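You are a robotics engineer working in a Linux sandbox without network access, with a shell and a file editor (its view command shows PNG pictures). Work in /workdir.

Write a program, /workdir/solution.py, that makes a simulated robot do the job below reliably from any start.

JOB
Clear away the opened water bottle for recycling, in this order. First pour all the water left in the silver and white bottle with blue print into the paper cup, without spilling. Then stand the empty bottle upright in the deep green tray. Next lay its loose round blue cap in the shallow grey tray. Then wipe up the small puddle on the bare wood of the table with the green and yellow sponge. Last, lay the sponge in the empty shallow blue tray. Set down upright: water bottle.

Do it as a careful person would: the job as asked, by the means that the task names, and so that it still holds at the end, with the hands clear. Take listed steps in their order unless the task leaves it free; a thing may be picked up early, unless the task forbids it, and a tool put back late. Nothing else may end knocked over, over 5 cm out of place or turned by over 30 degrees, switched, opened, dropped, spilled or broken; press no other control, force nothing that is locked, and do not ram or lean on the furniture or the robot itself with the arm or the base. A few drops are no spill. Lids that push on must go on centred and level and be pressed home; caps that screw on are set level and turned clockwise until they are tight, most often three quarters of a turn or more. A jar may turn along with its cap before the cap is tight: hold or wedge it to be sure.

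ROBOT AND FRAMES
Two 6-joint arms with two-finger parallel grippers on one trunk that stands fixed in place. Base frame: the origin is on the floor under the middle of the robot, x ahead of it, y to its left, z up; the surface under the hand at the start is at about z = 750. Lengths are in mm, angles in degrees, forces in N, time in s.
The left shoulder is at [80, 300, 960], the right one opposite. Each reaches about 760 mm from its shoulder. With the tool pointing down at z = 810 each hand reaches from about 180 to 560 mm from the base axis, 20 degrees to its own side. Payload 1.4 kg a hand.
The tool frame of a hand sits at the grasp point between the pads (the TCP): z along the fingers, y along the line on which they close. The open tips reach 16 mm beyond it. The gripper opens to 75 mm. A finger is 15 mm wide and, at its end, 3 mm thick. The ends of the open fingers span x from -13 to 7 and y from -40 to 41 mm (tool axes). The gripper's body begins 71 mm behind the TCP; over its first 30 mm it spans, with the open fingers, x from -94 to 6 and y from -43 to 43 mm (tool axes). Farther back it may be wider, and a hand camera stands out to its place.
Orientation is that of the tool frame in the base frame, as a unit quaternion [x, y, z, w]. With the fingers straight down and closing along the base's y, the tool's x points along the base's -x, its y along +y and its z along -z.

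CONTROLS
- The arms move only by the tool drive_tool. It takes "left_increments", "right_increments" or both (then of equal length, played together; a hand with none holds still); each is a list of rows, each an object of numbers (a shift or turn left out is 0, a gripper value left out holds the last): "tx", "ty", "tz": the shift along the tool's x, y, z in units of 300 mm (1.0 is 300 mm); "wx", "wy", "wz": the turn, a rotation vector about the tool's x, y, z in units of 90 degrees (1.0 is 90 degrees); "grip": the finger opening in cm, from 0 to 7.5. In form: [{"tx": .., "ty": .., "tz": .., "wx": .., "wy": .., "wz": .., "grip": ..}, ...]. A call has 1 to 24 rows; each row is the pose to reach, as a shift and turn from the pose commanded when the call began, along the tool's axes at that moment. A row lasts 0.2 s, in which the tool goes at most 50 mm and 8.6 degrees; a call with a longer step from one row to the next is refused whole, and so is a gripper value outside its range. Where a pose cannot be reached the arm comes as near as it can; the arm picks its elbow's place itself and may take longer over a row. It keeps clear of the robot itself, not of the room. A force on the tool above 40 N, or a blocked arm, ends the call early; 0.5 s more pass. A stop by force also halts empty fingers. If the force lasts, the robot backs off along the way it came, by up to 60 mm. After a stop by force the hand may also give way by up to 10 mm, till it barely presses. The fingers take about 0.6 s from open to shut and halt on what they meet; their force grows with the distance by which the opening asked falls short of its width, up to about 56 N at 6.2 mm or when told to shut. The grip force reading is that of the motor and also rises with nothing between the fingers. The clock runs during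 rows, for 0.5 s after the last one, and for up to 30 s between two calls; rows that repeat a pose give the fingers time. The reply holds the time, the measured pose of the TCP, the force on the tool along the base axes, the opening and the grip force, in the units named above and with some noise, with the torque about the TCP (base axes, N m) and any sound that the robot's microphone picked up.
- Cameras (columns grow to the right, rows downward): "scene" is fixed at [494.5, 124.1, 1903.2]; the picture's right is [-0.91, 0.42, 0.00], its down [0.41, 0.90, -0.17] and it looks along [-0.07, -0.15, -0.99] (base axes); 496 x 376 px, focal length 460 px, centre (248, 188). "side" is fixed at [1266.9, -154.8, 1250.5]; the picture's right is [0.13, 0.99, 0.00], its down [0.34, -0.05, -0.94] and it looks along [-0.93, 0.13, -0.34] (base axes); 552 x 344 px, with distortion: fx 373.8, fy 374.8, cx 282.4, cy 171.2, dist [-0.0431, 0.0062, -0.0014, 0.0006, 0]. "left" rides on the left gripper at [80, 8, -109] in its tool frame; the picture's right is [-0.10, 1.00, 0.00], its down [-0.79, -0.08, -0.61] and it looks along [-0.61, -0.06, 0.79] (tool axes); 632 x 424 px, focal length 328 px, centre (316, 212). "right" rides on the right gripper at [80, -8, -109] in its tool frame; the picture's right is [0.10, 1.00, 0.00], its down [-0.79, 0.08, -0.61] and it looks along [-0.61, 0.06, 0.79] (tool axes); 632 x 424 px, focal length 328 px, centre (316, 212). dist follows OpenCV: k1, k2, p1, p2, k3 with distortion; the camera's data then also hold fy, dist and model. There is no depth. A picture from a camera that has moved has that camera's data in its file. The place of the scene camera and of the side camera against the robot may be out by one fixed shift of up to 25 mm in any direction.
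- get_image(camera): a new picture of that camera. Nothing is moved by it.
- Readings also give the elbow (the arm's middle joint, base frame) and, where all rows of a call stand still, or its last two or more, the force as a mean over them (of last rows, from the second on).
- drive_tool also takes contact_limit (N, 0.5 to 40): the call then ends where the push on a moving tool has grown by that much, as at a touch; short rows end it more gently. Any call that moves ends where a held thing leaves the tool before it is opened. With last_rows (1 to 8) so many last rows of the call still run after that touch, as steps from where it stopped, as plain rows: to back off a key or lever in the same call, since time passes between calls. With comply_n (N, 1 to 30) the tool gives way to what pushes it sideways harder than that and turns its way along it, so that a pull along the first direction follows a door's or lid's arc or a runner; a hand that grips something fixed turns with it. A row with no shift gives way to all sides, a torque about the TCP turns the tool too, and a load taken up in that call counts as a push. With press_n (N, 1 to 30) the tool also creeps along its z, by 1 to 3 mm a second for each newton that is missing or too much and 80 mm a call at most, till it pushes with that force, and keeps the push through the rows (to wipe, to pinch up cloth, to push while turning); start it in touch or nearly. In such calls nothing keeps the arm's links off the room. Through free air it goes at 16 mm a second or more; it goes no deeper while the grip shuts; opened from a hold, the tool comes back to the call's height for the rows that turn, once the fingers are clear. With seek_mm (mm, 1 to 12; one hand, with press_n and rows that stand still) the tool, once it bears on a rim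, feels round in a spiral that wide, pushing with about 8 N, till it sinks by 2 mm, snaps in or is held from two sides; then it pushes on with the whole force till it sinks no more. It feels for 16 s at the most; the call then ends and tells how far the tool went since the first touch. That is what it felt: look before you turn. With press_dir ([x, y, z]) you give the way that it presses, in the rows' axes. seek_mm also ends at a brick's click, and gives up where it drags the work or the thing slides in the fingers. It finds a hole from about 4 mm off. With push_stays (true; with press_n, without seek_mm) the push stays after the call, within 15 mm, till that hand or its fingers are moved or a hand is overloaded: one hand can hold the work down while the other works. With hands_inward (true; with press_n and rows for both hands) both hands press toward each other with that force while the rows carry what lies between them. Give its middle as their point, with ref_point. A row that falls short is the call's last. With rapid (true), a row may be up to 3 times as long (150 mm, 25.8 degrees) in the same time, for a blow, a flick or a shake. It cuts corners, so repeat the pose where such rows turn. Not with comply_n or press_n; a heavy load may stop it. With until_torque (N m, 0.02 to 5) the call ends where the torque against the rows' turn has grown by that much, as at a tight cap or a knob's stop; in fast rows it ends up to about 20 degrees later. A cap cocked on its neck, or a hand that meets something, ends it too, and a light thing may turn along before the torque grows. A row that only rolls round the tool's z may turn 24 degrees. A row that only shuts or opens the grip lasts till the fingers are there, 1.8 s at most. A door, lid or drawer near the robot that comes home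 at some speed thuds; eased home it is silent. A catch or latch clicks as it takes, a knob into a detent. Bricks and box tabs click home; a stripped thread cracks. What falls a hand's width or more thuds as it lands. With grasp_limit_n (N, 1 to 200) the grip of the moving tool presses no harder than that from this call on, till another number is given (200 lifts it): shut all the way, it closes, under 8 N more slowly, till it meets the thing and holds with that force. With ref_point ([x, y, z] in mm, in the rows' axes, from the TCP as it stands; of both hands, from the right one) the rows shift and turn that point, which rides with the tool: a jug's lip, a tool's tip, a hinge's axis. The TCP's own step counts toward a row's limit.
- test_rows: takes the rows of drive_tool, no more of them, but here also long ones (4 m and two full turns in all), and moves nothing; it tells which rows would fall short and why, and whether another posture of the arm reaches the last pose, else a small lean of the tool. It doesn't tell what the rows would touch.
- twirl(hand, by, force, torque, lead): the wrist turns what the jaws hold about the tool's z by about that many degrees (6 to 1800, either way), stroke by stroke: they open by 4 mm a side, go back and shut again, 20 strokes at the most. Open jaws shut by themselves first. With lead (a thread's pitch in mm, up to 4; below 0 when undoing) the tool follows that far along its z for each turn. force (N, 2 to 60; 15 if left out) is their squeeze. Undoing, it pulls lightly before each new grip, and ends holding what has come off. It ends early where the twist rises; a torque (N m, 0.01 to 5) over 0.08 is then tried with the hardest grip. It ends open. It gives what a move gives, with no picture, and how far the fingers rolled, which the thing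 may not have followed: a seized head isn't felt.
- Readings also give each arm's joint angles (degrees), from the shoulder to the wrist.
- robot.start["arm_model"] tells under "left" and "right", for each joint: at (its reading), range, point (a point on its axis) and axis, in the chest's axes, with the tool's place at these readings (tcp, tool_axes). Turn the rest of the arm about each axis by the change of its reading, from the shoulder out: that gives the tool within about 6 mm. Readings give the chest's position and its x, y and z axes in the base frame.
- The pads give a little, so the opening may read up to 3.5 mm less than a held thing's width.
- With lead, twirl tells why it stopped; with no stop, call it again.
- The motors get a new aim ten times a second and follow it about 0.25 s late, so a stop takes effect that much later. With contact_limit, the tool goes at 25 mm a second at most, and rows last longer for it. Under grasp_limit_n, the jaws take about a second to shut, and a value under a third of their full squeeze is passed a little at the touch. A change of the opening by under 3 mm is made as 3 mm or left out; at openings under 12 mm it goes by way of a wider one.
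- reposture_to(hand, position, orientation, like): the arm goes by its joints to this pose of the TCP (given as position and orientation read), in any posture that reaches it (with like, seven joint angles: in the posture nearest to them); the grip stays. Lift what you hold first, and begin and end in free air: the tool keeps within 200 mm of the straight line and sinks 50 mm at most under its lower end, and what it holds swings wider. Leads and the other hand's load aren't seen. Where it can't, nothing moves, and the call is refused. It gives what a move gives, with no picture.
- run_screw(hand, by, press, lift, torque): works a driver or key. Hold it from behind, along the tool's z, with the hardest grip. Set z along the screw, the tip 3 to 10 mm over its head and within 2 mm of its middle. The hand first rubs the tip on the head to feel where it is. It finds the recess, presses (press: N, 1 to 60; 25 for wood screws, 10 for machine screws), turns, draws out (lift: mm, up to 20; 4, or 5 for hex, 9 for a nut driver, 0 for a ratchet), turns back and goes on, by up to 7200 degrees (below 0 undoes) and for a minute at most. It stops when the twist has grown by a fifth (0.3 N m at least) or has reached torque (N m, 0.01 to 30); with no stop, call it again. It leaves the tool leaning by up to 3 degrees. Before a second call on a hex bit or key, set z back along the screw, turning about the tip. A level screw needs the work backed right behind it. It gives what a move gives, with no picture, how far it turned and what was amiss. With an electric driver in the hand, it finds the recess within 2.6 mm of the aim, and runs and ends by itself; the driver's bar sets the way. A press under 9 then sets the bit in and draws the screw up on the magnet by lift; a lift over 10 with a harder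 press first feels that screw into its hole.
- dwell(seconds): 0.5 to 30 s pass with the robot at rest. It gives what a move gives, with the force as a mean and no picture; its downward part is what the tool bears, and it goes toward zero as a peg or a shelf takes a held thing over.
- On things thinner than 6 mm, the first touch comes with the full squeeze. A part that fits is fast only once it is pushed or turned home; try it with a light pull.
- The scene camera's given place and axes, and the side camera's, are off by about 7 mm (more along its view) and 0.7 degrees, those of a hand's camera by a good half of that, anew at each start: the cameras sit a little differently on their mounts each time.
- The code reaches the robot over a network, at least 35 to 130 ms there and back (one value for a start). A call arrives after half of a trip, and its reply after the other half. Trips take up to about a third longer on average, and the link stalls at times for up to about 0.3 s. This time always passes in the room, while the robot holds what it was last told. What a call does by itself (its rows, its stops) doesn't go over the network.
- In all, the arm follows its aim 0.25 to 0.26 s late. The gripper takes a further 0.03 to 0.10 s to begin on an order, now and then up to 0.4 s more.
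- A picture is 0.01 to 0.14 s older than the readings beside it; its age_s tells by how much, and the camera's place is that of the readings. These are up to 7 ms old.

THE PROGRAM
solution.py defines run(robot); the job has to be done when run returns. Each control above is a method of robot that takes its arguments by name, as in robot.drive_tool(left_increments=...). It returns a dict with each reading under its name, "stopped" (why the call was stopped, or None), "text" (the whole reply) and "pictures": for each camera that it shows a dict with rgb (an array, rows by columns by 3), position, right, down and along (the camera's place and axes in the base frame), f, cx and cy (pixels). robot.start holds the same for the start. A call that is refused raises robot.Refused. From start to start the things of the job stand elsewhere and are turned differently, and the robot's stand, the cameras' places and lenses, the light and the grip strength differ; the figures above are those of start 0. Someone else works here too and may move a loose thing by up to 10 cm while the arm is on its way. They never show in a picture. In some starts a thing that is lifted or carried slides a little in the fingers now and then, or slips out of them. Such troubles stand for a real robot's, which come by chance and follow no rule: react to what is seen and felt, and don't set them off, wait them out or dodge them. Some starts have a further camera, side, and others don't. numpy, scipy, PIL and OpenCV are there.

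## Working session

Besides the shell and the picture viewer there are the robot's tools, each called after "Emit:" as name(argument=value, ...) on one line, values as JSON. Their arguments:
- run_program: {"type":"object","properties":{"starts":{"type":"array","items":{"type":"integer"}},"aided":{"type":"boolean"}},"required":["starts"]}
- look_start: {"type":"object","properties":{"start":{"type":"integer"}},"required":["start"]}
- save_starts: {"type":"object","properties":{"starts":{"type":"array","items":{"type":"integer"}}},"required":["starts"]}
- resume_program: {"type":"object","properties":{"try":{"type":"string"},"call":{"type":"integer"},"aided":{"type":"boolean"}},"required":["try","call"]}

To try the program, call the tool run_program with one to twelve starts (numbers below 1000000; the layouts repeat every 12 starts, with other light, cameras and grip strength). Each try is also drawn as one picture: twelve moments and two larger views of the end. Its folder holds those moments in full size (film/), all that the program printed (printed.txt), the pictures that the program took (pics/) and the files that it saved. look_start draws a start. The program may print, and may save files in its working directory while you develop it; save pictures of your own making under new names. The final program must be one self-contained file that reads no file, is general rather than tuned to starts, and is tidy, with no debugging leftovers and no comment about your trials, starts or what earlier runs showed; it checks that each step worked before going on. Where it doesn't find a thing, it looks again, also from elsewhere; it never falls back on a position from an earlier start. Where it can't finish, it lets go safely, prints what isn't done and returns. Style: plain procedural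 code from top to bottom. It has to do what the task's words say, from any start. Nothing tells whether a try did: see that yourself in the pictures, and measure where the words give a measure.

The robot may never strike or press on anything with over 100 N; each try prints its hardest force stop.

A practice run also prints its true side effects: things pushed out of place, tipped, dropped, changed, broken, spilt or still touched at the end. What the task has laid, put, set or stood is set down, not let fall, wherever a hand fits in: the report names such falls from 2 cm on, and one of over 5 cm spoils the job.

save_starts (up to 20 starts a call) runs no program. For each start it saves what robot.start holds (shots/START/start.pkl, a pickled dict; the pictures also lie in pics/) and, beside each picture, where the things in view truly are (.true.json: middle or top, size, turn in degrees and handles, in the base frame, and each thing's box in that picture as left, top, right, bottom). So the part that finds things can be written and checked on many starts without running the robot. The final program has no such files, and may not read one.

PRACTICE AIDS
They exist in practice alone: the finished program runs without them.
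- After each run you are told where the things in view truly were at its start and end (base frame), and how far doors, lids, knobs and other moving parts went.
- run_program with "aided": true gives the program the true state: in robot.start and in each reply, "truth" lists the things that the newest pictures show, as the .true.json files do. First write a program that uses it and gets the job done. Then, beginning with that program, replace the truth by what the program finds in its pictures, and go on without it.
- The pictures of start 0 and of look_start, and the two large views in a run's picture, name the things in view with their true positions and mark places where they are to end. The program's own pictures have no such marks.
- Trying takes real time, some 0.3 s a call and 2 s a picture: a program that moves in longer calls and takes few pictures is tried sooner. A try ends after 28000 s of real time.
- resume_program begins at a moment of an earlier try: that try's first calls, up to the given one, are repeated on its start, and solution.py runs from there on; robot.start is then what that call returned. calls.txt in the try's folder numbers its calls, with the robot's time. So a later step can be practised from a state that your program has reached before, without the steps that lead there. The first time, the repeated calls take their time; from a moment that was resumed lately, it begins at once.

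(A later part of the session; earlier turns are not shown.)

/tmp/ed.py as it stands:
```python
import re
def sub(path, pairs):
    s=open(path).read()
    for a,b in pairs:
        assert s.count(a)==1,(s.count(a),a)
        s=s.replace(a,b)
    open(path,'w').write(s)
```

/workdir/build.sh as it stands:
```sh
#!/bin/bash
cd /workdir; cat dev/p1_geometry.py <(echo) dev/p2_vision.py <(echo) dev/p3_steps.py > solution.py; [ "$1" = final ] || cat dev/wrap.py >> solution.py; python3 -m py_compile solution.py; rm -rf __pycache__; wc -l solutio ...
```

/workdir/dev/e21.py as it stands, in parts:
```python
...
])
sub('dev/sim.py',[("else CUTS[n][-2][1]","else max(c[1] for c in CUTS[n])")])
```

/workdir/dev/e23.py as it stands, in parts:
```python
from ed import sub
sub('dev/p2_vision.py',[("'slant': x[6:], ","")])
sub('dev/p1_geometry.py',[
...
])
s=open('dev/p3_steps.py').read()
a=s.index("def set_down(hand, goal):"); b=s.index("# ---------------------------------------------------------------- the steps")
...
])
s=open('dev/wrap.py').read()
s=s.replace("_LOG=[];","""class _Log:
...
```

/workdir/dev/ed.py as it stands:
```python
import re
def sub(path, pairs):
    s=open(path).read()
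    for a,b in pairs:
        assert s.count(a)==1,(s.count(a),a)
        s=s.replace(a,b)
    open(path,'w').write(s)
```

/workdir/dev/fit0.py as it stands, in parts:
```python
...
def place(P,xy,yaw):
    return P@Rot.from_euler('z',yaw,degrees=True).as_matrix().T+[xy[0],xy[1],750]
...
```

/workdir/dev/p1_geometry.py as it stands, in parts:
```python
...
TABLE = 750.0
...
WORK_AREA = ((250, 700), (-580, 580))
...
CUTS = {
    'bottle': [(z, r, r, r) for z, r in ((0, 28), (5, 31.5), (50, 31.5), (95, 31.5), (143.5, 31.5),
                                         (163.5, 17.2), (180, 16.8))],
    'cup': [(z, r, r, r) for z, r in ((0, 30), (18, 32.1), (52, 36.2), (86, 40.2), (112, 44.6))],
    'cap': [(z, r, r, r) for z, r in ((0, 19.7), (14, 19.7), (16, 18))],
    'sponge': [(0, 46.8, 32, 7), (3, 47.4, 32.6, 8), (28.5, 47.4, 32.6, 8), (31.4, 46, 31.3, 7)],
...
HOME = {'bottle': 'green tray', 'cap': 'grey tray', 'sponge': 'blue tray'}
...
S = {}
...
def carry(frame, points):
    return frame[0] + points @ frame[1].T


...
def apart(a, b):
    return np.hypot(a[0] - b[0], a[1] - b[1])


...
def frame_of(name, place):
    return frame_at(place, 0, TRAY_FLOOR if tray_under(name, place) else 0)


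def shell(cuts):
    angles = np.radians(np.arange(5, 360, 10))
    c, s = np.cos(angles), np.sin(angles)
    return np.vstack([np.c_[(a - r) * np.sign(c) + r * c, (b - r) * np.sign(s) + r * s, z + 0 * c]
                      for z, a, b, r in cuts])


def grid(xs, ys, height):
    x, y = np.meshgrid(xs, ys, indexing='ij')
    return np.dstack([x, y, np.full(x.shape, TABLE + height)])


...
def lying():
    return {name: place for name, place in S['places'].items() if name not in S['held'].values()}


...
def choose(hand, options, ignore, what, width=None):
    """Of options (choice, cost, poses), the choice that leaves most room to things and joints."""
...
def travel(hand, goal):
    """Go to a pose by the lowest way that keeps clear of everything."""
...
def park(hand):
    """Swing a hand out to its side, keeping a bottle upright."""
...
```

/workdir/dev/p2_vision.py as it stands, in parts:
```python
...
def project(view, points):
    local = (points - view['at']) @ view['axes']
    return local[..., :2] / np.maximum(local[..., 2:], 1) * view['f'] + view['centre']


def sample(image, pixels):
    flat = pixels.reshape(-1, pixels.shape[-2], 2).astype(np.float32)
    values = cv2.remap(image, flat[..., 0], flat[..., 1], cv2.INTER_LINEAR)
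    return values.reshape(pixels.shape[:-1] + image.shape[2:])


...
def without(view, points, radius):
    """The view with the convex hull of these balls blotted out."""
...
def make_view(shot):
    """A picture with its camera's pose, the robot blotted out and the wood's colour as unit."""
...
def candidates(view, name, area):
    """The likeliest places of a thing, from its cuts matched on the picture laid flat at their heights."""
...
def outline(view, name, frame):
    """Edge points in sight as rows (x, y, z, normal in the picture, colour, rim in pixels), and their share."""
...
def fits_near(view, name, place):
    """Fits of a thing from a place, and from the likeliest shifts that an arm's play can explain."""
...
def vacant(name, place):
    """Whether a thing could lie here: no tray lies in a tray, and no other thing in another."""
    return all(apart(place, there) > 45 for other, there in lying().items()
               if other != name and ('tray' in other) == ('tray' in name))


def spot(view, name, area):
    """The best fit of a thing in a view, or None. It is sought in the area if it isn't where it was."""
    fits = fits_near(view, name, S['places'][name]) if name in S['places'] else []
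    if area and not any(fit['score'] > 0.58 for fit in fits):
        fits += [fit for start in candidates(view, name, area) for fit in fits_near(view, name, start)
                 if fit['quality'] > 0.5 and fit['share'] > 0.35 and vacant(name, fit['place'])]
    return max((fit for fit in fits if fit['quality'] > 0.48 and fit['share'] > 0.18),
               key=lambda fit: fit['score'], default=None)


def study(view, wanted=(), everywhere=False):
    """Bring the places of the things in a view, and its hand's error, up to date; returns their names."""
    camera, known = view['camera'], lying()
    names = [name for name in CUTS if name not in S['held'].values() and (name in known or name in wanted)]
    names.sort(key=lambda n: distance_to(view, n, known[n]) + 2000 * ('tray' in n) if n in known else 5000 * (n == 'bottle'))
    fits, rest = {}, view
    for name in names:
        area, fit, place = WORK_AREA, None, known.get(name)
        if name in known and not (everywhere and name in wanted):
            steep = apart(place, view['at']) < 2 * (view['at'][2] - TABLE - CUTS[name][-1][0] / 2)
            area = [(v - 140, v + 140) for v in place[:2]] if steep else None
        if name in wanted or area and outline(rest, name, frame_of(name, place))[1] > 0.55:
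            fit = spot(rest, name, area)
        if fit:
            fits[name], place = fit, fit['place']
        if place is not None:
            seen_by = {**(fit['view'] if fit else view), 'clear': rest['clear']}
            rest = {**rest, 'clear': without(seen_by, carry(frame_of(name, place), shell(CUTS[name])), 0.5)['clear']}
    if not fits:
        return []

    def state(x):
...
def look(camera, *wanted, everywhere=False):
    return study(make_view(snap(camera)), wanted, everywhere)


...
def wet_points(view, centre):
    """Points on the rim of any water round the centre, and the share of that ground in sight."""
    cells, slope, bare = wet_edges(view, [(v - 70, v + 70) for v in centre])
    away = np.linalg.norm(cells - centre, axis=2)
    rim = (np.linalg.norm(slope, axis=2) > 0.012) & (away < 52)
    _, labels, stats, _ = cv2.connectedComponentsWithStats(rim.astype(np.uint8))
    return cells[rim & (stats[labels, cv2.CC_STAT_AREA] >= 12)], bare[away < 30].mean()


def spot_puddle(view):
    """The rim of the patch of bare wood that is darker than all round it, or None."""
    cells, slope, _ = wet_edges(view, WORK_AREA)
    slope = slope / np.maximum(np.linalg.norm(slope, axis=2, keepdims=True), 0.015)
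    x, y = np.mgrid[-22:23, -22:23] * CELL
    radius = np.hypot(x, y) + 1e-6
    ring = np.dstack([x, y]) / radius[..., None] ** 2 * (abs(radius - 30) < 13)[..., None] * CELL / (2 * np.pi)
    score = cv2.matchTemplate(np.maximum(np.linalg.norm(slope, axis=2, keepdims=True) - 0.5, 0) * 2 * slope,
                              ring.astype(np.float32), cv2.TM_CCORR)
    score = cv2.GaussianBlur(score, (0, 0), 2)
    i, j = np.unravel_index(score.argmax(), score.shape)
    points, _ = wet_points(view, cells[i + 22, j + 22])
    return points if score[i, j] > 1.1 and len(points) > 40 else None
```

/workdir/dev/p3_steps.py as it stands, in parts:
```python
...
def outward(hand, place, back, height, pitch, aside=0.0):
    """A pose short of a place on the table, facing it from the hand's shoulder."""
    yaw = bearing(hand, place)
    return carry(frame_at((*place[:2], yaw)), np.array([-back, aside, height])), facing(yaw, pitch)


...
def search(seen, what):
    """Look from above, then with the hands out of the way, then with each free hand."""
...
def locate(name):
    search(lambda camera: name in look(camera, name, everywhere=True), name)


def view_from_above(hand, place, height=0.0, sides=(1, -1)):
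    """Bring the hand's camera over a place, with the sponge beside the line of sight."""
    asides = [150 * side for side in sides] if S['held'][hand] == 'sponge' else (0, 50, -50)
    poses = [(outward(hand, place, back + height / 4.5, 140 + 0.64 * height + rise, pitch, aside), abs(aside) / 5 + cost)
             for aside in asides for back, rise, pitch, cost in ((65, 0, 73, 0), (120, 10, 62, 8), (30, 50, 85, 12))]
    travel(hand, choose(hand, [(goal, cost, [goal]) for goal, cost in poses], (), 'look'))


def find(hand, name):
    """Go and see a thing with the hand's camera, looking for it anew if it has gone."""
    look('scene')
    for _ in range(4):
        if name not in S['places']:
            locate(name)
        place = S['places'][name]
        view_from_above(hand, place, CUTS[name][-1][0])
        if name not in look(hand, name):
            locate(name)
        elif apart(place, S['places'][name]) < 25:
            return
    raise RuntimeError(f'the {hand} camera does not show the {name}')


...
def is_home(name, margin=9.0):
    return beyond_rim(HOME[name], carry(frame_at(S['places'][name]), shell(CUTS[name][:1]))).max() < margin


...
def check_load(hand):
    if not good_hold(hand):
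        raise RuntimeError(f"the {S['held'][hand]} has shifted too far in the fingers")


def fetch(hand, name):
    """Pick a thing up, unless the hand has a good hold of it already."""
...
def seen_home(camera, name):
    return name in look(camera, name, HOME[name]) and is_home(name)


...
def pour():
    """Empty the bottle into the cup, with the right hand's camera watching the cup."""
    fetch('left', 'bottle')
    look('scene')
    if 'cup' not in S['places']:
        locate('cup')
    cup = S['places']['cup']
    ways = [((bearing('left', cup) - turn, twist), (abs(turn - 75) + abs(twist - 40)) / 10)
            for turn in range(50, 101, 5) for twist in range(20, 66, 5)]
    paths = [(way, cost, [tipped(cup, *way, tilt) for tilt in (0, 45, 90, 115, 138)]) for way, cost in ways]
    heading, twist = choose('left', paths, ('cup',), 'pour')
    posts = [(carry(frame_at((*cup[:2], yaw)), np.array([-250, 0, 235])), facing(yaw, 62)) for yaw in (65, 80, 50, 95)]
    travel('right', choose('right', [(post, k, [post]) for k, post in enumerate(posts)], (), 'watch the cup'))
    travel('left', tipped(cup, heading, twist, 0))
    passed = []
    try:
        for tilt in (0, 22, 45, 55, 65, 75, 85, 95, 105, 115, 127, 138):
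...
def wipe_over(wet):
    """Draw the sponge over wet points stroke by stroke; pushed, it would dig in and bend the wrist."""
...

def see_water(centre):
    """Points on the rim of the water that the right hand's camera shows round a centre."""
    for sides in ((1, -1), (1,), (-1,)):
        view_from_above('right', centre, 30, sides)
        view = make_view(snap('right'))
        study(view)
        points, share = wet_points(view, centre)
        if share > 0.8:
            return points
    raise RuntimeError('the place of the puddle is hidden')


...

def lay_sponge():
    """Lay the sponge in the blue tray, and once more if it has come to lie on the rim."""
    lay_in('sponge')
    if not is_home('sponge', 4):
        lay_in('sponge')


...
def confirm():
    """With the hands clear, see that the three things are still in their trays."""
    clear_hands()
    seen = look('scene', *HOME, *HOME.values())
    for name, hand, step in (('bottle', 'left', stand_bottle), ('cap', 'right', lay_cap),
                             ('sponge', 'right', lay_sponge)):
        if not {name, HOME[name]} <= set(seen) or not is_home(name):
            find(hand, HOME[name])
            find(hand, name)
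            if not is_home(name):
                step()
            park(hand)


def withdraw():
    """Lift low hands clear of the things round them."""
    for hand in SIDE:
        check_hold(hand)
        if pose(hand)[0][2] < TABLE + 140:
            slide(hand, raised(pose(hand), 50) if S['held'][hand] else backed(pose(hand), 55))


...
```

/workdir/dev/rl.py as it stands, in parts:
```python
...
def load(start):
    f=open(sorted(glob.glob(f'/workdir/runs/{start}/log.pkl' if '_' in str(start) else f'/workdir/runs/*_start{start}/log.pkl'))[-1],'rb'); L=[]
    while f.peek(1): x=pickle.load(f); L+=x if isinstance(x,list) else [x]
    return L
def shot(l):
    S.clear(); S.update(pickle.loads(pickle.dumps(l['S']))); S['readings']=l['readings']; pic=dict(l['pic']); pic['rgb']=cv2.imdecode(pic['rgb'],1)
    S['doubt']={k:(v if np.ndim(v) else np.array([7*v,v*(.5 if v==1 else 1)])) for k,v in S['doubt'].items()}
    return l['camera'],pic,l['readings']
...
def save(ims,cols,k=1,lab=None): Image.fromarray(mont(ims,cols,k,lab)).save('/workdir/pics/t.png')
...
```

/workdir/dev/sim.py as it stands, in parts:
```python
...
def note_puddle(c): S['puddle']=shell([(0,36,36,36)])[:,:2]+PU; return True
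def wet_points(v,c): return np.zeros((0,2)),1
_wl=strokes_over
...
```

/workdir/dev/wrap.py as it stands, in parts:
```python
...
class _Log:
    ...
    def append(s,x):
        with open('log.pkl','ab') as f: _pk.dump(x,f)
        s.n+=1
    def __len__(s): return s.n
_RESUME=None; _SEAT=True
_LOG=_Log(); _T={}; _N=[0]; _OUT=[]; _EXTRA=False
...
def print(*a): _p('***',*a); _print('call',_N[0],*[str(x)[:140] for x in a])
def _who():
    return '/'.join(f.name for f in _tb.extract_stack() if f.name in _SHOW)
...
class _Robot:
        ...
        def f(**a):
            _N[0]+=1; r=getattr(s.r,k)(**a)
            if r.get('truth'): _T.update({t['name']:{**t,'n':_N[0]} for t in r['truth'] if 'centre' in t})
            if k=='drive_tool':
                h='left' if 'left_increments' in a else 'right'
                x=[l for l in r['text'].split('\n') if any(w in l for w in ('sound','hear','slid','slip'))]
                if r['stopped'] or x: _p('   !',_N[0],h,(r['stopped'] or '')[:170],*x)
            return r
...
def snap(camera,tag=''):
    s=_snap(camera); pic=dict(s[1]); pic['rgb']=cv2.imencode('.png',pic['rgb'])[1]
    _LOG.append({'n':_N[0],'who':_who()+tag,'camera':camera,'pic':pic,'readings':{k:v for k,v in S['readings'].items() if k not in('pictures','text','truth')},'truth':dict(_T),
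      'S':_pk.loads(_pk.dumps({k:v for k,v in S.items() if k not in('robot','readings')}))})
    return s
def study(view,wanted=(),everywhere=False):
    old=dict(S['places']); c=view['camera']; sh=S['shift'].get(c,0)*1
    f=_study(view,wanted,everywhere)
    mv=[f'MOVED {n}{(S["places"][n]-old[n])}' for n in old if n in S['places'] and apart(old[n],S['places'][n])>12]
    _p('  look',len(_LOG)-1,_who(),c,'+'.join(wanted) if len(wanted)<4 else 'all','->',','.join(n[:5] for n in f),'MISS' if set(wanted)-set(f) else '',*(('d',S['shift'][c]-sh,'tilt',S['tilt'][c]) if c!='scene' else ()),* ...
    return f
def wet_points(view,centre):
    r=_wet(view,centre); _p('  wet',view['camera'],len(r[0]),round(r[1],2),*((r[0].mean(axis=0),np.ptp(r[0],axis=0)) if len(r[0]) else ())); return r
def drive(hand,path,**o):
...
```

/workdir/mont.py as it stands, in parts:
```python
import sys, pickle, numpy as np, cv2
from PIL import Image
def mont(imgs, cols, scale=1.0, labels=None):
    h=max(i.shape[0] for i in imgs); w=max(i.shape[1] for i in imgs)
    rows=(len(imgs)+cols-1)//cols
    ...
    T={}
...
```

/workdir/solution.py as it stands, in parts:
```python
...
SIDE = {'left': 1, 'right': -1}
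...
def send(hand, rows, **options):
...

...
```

View /workdir/pics/t.png

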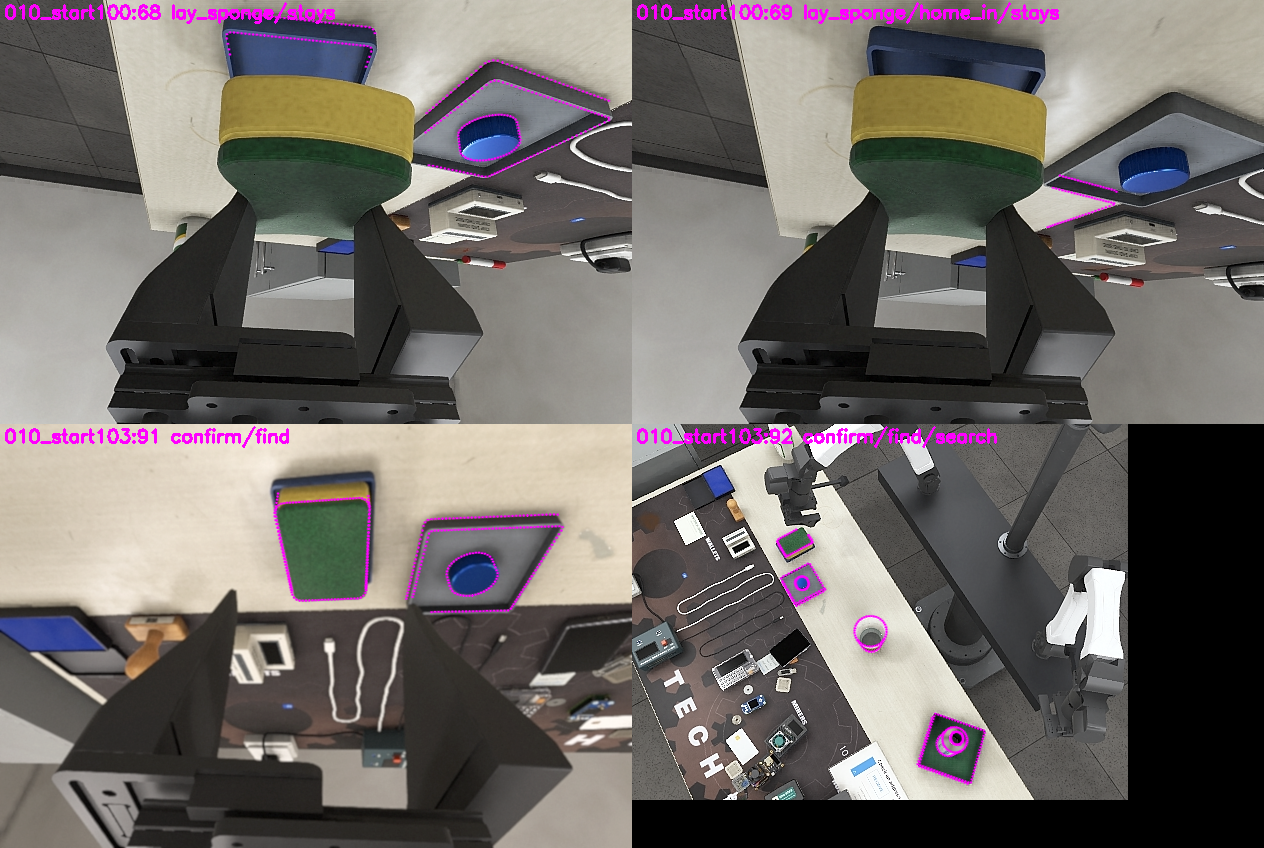

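```bash
cd /workdir && grep -n "confirm" runs/010_start103/dev.txt | cut -c1-210 | sed -n 6,12p; grep -n "  wet" runs/010_start103/dev.txt runs/009_start103/dev.txt; cat > dev/twet.py <<'EOF'
from rl import *
ims=[];lab=[]
for s in sys.argv[1:]:
    L=load(s); idx=[i for i,l in enumerate(L) if l['who']=='wipe/see_water']; idx+=[i for i,l in enumerate(L) if l['camera']=='scene'][-1:]
    for i in idx:
        sh=shot(L[i]); v=make_view(sh); study(v); c=S['puddle'].mean(axis=0); pts,share=wet_points(v,c)
        G=grid(np.arange(c[0]+100,c[0]-100,-.7),np.arange(c[1]+100,c[1]-100,-.7),0); im=sample(sh[1]['rgb'],project(v,G)).copy()
        for p in pts: cv2.circle(im,(int((c[1]+100-p[1])/.7),int((c[0]+100-p[0])/.7)),0,(255,0,255),-1)
        cv2.circle(im,(143,143),int(52/.7),(0,160,255),1)
        ims.append(im); lab.append(f'{s[-3:]}:{i} {len(pts)} {share:.2f}')
save(ims,4,1,lab)
EOF
rm -f pics/t.png; ./py dev/twet.py 010_start103 009_start103
```

```text
281:  look 92 confirm/find/search scene blue tray -> bottl,cup,cap,spong,green,grey  MISS
282: go 285 confirm/find/search/park/travel right 10 t 325.1 at [ 177.3 -495.9 1017.6] err [ 7.3 -5.2 -2.4] 1.3 F [2.1, -4.0, 2.9] w 74.9 0.0
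283:  look 93 confirm/find/search scene blue tray -> bottl,cup,cap,spong,green,grey  MISS
284: go 287 confirm/find/search/travel left 11 t 329.0 at [ 287.6  301.  1034.4] err [-2.4  1.2  4.4] 0.8 F [-3.3, 1.1, -2.6] w 74.9 0.1
285:  look 94 confirm/find/search left blue tray -> bottl,cup,green MISS d [-0.2 -6.3  4.9] tilt [ 0.6  3.  -0.3]
286: go 289 confirm/find/search/travel left 8 t 332.8 at [ 303.9   78.3 1029.5] err [-1.4 -0.7 -0.5] 0.4 F [-5.8, 6.8, -5.7] w 74.9 0.0
287:  look 95 confirm/find/search left blue tray -> cup,cap,grey ,blue   d [ 0.3 -0.2  3.6] tilt [ 1.   3.3 -0.2] MOVED blue tray[ 176.  -110.2   -2.7]
runs/010_start103/dev.txt:11:  wet scene 281 1.0 [483.9 -98.4] [70. 86.]
runs/010_start103/dev.txt:181:  wet right 342 0.86 [473.2 -90.5] [70. 88.]
runs/010_start103/dev.txt:224:  wet right 0 0.91
runs/009_start103/dev.txt:11:  wet scene 279 1.0 [484.1 -98.3] [70. 86.]
runs/009_start103/dev.txt:182:  wet right 347 0.92 [475.4 -90.1] [70. 88.]
runs/009_start103/dev.txt:241:  wet right 0 0.92
```

View /workdir/pics/t.png

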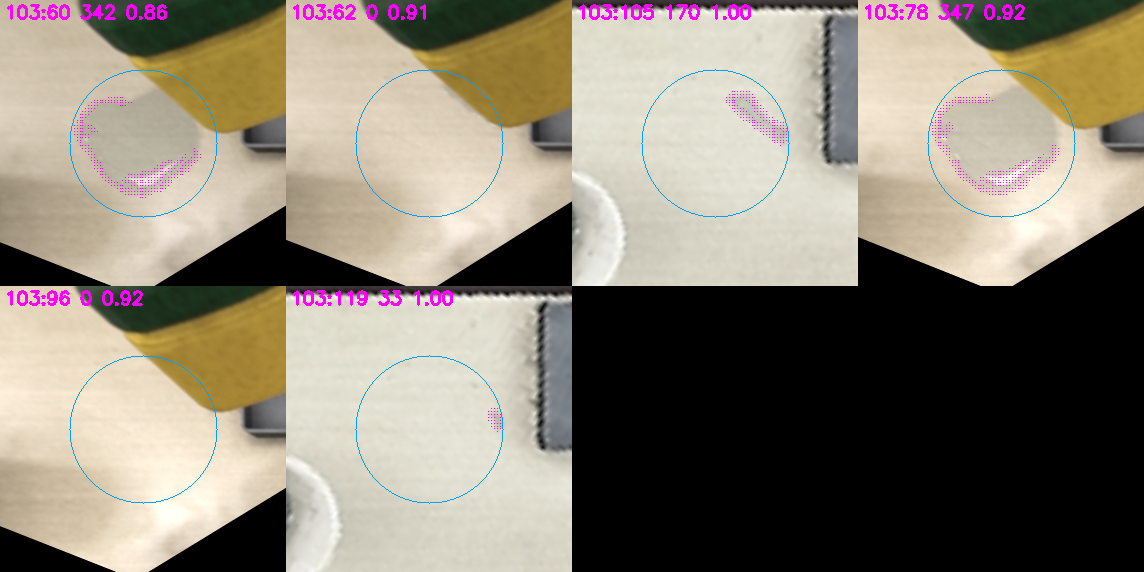

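```bash
cd /workdir && cat > dev/e24.py <<'EOF'
from ed import sub
sub('dev/p2_vision.py',[
("def spot(view, name, area):",'''def overlooks(view, name, place):
    """Whether a view is high and steep enough to tell a thing at this place from others."""
    height = view['at'][2] - TABLE - CUTS[name][-1][0] / 2
    return height > 150 and apart(place, view['at']) < 1.35 * height


def spot(view, name, area):'''),
("""        fits += [fit for start in candidates(view, name, area) for fit in fits_near(view, name, start)
                 if fit['quality'] > 0.5 and fit['share'] > 0.35 and vacant(name, fit['place'])]
""","""        starts = [start for start in candidates(view, name, area) if overlooks(view, name, start) and vacant(name, start)]
        fits += [fit for start in starts for fit in fits_near(view, name, start)
                 if fit['quality'] > 0.5 and fit['share'] > 0.35]
"""),
("""            steep = apart(place, view['at']) < 2 * (view['at'][2] - TABLE - CUTS[name][-1][0] / 2)
            area = [(v - 140, v + 140) for v in place[:2]] if steep else None
        if name in wanted or area and outline(rest, name, frame_of(name, place))[1] > 0.55:
""","""            area = [(v - 140, v + 140) for v in place[:2]]
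        if name in wanted or (apart(place, view['at']) < 2 * (view['at'][2] - TABLE - CUTS[name][-1][0] / 2)
                              and outline(rest, name, frame_of(name, place))[1] > 0.55):
"""),
('''    """Points on the rim of any water round the centre, and the share of that ground in sight."""''',
 '''    """Points on the rim of any water round the centre; the cells there, and which of them are in sight."""'''),
("""    away = np.linalg.norm(cells - centre, axis=2)
    rim = (np.linalg.norm(slope, axis=2) > 0.012) & (away < 52)
""","""    rim = (np.linalg.norm(slope, axis=2) > 0.012) & (np.linalg.norm(cells - centre, axis=2) < 55)
"""),
("cv2.CC_STAT_AREA] >= 12)], bare[away < 30].mean()","cv2.CC_STAT_AREA] >= 12)], cells, bare"),
("points, _ = wet_points(view, cells[i + 22, j + 22])","points = wet_points(view, cells[i + 22, j + 22])[0]"),
])
s=open('dev/p3_steps.py').read()
a=s.index("def see_water(centre):"); b=s.index("def lay_sponge():")
s=s[:a]+'''def see_water():
    """Points on the rim of what is left of the puddle, from as many views as it takes to see all its place."""
    centre, wet, seen = S['puddle'].mean(axis=0), [], False
    for sides in ((1, -1), (1,), (-1,)):
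        view_from_above('right', centre, 30, sides)
        for camera in ('right', 'scene'):
            view = make_view(snap(camera))
            study(view)
            points, cells, bare = wet_points(view, centre)
            wet, seen = wet + [points], seen | bare
        share = seen[np.linalg.norm(cells[:, :, None] - S['puddle'], axis=3).min(axis=2) < 4].mean()
        if share > 0.97:
            break
    if share < 0.7:
        raise RuntimeError('the place of the puddle is hidden')
    return np.vstack(wet)


def wipe():
    """Wipe till the puddle is gone."""
    if S['puddle'] is None:
        search(note_puddle, 'puddle')
    fetch('right', 'sponge')
    look('scene')
    wet = S['puddle']
    for specks in (0, 0, 30):
        wipe_over(wet)
        check_load('right')
        wet = see_water()
        if len(wet) <= specks:
            return
    raise RuntimeError('some water is left')


'''+s[b:]
a=s.index("    seen = look('scene', *HOME, *HOME.values())"); b=s.index("def withdraw():")
s=s[:a]+'''    for name, hand, step in (('bottle', 'left', stand_bottle), ('cap', 'right', lay_cap),
                             ('sponge', 'right', lay_sponge)):
        if not seen_home('scene', name):
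            find(hand, name)
            if not is_home(name):
                step()
            park(hand)


'''+s[b:]
open('dev/p3_steps.py','w').write(s)
sub('dev/p3_steps.py',[
("""    fetch('left', 'bottle')
    look('scene')
    if 'cup' not in S['places']:
        locate('cup')
""","""    locate('cup')
    fetch('left', 'bottle')
    look('scene')
"""),
])
sub('dev/wrap.py',[("len(r[0]),round(r[1],2),","len(r[0]),round(float(r[2][np.linalg.norm(r[1]-centre,axis=2)<45].mean()),2),")])
sub('dev/sim.py',[("def wet_points(v,c): return np.zeros((0,2)),1","def wet_points(v,c): return np.zeros((0,2)),S['puddle'][None],np.ones((1,36),bool)")])
sub('dev/twet.py',[("pts,share=wet_points(v,c)","pts,cells,bare=wet_points(v,c); share=bare[np.linalg.norm(cells-c,axis=2)<45].mean()")])
EOF
./py dev/e24.py; cat > dev/twet2.py <<'EOF'
from rl import *
import os
for d in sys.argv[1:]:
    L=load(os.path.basename(d)); w=[i for i,l in enumerate(L) if l['who']=='wipe/see_water']
    if not w: continue
    out=[]
    for i in [w[-1]]+[i for i,l in enumerate(L) if l['camera']=='scene' and i>w[-1]][:1]+[len(L)-1]:
        v=make_view(shot(L[i])); study(v); c=S['puddle'].mean(axis=0); pts,cells,bare=wet_points(v,c)
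        m=np.linalg.norm(cells[:,:,None]-S['puddle'],axis=3).min(axis=2)<4
        out.append(f"{L[i]['camera'][0]} {len(pts)} {bare[m].mean():.2f}")
    print(d[5:],out,'puddle',len(S['puddle']),np.ptp(S['puddle'],axis=0),round(np.linalg.norm(S['puddle']-c,axis=1).max()))
EOF
./py dev/twet2.py runs/007* runs/008* runs/009_start10[1-8] runs/009_start11* runs/010*
```

```text
007_start25 ['r 0 0.85', 's 0 0.58', 's 0 1.00'] puddle 286 [70. 84.] 44
007_start26 ['r 59 0.92', 's 17 0.32', 's 17 0.32'] puddle 223 [72. 70.] 47
007_start27 ['r 27 0.82', 's 0 0.00', 's 0 0.00'] puddle 372 [70. 86.] 52
007_start28 ['r 0 0.70', 's 0 1.00', 's 0 1.00'] puddle 287 [74. 86.] 45
008_start30 ['r 0 1.00', 's 0 1.00', 's 0 1.00'] puddle 346 [76. 86.] 46
008_start31 ['r 0 0.85', 's 0 1.00', 's 0 1.00'] puddle 178 [68. 84.] 45
008_start33 ['r 0 1.00', 's 0 0.72', 's 0 0.98'] puddle 297 [74. 84.] 45
008_start34 ['r 0 0.74', 's 0 1.00', 's 0 1.00'] puddle 261 [72. 84.] 45
008_start35 ['r 0 1.00', 's 0 0.79', 's 0 1.00'] puddle 300 [74. 86.] 44
008_start38 ['r 0 0.81', 's 0 1.00', 's 0 1.00'] puddle 290 [74. 80.] 45
009_start102 ['r 0 1.00', 's 0 0.53', 's 0 1.00'] puddle 299 [76. 86.] 46
009_start103 ['r 0 0.75', 's 35 1.00', 's 39 1.00'] puddle 279 [70. 86.] 45
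009_start105 ['r 0 0.81', 's 0 1.00', 's 0 1.00'] puddle 342 [76. 88.] 47
009_start106 ['r 0 0.75', 's 13 1.00', 's 0 1.00'] puddle 303 [74. 86.] 48
009_start107 ['r 0 1.00', 's 0 0.61', 's 0 1.00'] puddle 273 [72. 84.] 45
009_start108 ['r 0 0.79', 's 0 1.00', 's 0 1.00'] puddle 262 [70. 84.] 45
009_start110 ['r 0 1.00', 's 0 1.00', 's 0 1.00'] puddle 379 [72. 86.] 52
009_start111 ['r 0 1.00', 's 0 1.00', 's 0 1.00'] puddle 333 [74. 82.] 44
010_start100 ['r 0 0.82', 's 0 0.97', 's 0 0.97'] puddle 253 [70. 84.] 44
010_start101 ['r 0 0.73', 's 0 0.98', 's 0 0.98'] puddle 245 [74. 76.] 44
010_start103 ['r 0 0.73', 's 179 1.00', 's 174 1.00'] puddle 281 [70. 86.] 45
010_start104 ['r 0 0.80', 's 0 0.91', 's 0 0.94'] puddle 232 [74. 86.] 47
010_start109 ['r 0 1.00', 's 0 1.00', 's 0 1.00'] puddle 187 [68. 82.] 45
010_start111 ['r 0 1.00', 's 0 1.00', 's 0 1.00'] puddle 334 [74. 82.] 45
```

```bash
cd /workdir && cat > dev/e25.py <<'EOF'
from ed import sub
s=open('dev/p3_steps.py').read()
a=s.index("def view_from_above("); b=s.index("def find(hand, name):")
s=s[:a]+'''def view_from_above(hand, place, height=0.0, side=0):
    """Bring the hand's camera over a place; a sponge is kept out of its way, if it can be to the given side."""
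    options = []
    for aside in (150, -150) if S['held'][hand] == 'sponge' else (0, 50, -50):
        for back, rise, pitch, cost in ((65, 0, 73, 0), (120, 10, 62, 8), (30, 50, 85, 12)):
            goal = outward(hand, place, back + height / 4.5, 140 + 0.64 * height + rise, pitch, aside)
            options.append((goal, cost + abs(aside) / 5 - aside * side / 10, [goal]))
    travel(hand, choose(hand, options, (), 'look'))


'''+s[b:]
open('dev/p3_steps.py','w').write(s)
sub('dev/p3_steps.py',[
("""    for sides in ((1, -1), (1,), (-1,)):
        view_from_above('right', centre, 30, sides)""","""    for side in (-1, 1):
        view_from_above('right', centre, 30, side)"""),
("    wet = S['puddle']\n","    wet = np.vstack([S['puddle'], see_water()])\n"),
])
EOF
./py dev/e25.py; cat > dev/tfalse.py <<'EOF'
"""hide the true thing and see whether a false one is found"""
from rl import *
import os,collections
cnt=collections.Counter()
for d in sys.argv[1:]:
    L=load(os.path.basename(d))
    sc=[i for i,l in enumerate(L) if l['camera']=='scene' and len(l['S']['places'])==7]
    idx=[sc[0],sc[-1]]+[i for i,l in enumerate(L) if l['who'].endswith('/find') and l['camera']!='scene'][::2]
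    for i in idx:
        v=make_view(shot(L[i])); study(v); rest=v
        for n,p in lying().items(): rest=without(rest,carry(frame_of(n,p),shell(CUTS[n])),.5)
        for n in list(lying()):
            p=S['places'].pop(n); f=spot(rest,n,WORK_AREA); S['places'][n]=p; cnt[v['camera']]+=1
            if f: print(d[5:],i,v['camera'],n,f['place'],round(f['quality'],2),round(f['share'],2),'from',round(apart(p,f['place'])),flush=True)
print(cnt)
EOF
(./py dev/tfalse.py runs/008* runs/009_start10[235] > /tmp/f1.txt & ./py dev/tfalse.py runs/010* runs/009_start10[678] > /tmp/f2.txt; wait); cat /tmp/f1.txt /tmp/f2.txt
```

```text
008_start30 9 left blue tray [700.3 193.6   0. ] 0.58 0.8 from 670
008_start31 9 left sponge [676.4 246.5  -0.8] 0.55 0.65 from 499
008_start31 9 left blue tray [675.  242.4   1.8] 0.62 0.71 from 630
008_start35 9 left sponge [624.4  -9.6  10.7] 0.58 0.59 from 309
009_start102 10 left sponge [717.2 208.8   0.3] 0.58 0.64 from 513
009_start103 10 left sponge [629.5 261.1  -0.9] 0.52 0.69 from 499
009_start103 111 right sponge [ 481.3 -354.9    0.5] 0.8 0.42 from 8
009_start103 111 right blue tray [ 479.6 -357.     2.3] 0.84 0.35 from 131
009_start103 117 right sponge [ 481.3 -355.2   -0.6] 0.82 0.42 from 8
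Counter({'right': 131, 'scene': 126, 'left': 63})
010_start100 80 scene blue tray [ 416.5 -335.2  106.5] 0.93 1.0 from 420
010_start100 50 right sponge [ 684.6 -439.2   -0.4] 0.55 0.82 from 425
010_start100 73 right grey tray [676.1 -42.   10.7] 0.5 0.79 from 297
010_start101 98 right cap [ 702.4 -314.4    0. ] 0.55 0.5 from 103
010_start103 10 left sponge [624.6 258.7  -0.7] 0.51 0.69 from 495
010_start103 10 left grey tray [633.5 241.6  -0.6] 0.52 0.6 from 481
010_start104 7 scene green tray [522.2 358.3   0.1] 0.68 0.62 from 25
010_start104 10 left grey tray [704.5 271.6  -0.6] 0.6 0.54 from 494
010_start104 10 left blue tray [702.4 286.8  -0.7] 0.59 0.46 from 691
010_start109 10 left grey tray [679.7 276.    0.5] 0.55 0.76 from 510
010_start109 10 left blue tray [675.8 368.2   0.5] 0.51 1.0 from 666
010_start111 10 left sponge [664.5 275.4   0.2] 0.6 0.76 from 510
010_start111 10 left green tray [698.4 321.5  -0.8] 0.5 0.48 from 246
010_start111 10 left grey tray [696.3 301.4  -0.7] 0.56 0.63 from 589
010_start111 10 left blue tray [697.6 289.3  -0.4] 0.66 0.8 from 683
Counter({'right': 156, 'scene': 126, 'left': 63})
```

```bash
cd /workdir && cat > dev/e26.py <<'EOF'
from ed import sub
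sub('dev/p2_vision.py',[("if fit['quality'] > 0.5 and fit['share'] > 0.35]","if fit['quality'] > (0.5 if view['camera'] == 'scene' else 0.68) and fit['share'] > 0.35]")])
open('dev/drill.py','w').write('''
# ---- practice drills: stale beliefs and dropped loads
_DRILL={(579,146):('pour','cup',(-30,-70)),(443,144):('take the bottle','bottle',(-20,75)),(547,147):('reach the green tray','green tray',(40,80)),
 (442,3):('take the cap','cap',(60,-20)),(513,222):('reach the grey tray','grey tray',(-20,70)),(421,177):('take the sponge','sponge',(-20,70)),
 (449,90):('reach the blue tray','blue tray',(0,80)),(420,127):('lay_cap/find/travel','cap',0),(482,174):('wipe/wipe_over/travel','sponge',0),
 (530,165):('lay_sponge/find/travel','sponge',0),(555,178):('pour/fetch','bottle',0)}
_D=[None]
def _fire(key):
    if _D[0] is None and 'water can' in _T: _D[0]=_DRILL.get(tuple(int(v) for v in _T['water can']['centre'][:2]),())
    if _D[0] and _D[0][0]==key:
        _,name,d=_D[0]
        if d==0:
            h=[h for h in SIDE if S['held'][h]==name]
            if not h: return
            send(h[0],[{'grip':7.2 if name!='cap' else 5}]*2); send(h[0],[{'grip':4.4 if name=='sponge' else 0}]*2)
        else: S['places'][name]=S['places'][name]+[*d,0]
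        _D[0]=(); print('DRILL',key,name,d)
_choose,_study2,_drive2=choose,study,drive
def choose(hand,options,ignore,what,width=None):
    r=_choose(hand,options,ignore,what,width)
    if what!='pour': _fire(what)
    return r
def study(*a,**k):
    r=_study2(*a,**k)
    if _who()=='pour': _fire('pour')
    return r
def drive(hand,path):
    _drive2(hand,path)
    if _who()!='pour': _fire(_who())
''')
EOF
./py dev/e26.py; sed -i 's/_SEAT=True/_SEAT=False/' dev/wrap.py; ./build.sh; ./py dev/sim.py 0 | grep -v "All done" | cut -c1-120 | head -12; cat dev/drill.py >> solution.py
```

```text
1434 solution.py
0  rows 753 room 1 {'pour': 16, 'tilt': 5, 'wipe': 25, 'lay_sponge': -11} cover 1.0 4
1  rows 787 room 4 {'pour': 16, 'tilt': 4, 'lay_cap': 24, 'lay_sponge': -11} cover 1.0 4
2  rows 789 room 4 {'pour': 16, 'tilt': 8, 'wipeT': 16, 'wipe': 10, 'lay_sponge': -11} cover 1.0 3
3  rows 803 room 4 {'pour': 13, 'tilt': 2, 'lay_cap': 20, 'wipe': 19, 'lay_sponge': -11} cover 1.0 3
4  rows 784 room 2 {'pour': 16, 'tilt': 6, 'wipe': 25, 'lay_sponge': -11} cover 1.0 3
5  rows 782 room 3 {'pour': 16, 'tilt': 4, 'wipeT': 22, 'wipe': 18, 'lay_sponge': -11} cover 1.0 3
6  rows 795 room 4 {'pour': 16, 'tilt': 4, 'lay_sponge': -11} cover 1.0 3
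7  rows 757 room 4 {'pour': 16, 'tilt': 6, 'lay_cap': 22, 'wipe': 20, 'lay_sponge': -11} cover 1.0 3
8  rows 782 room 2 {'pour': 16, 'tilt': 5, 'wipe': 12, 'lay_sponge': -11} cover 1.0 3
9  rows 760 room 4 {'pour': 16, 'tilt': 6, 'wipe': 12, 'lay_sponge': -11} cover 1.0 3
10  rows 762 room 4 {'pour': 16, 'tilt': 5, 'wipe': 20, 'lay_sponge': -11} cover 1.0 3
11  rows 746 room 4 {'pour': 16, 'tilt': 5, 'lay_sponge': -11} cover 1.0 3
```

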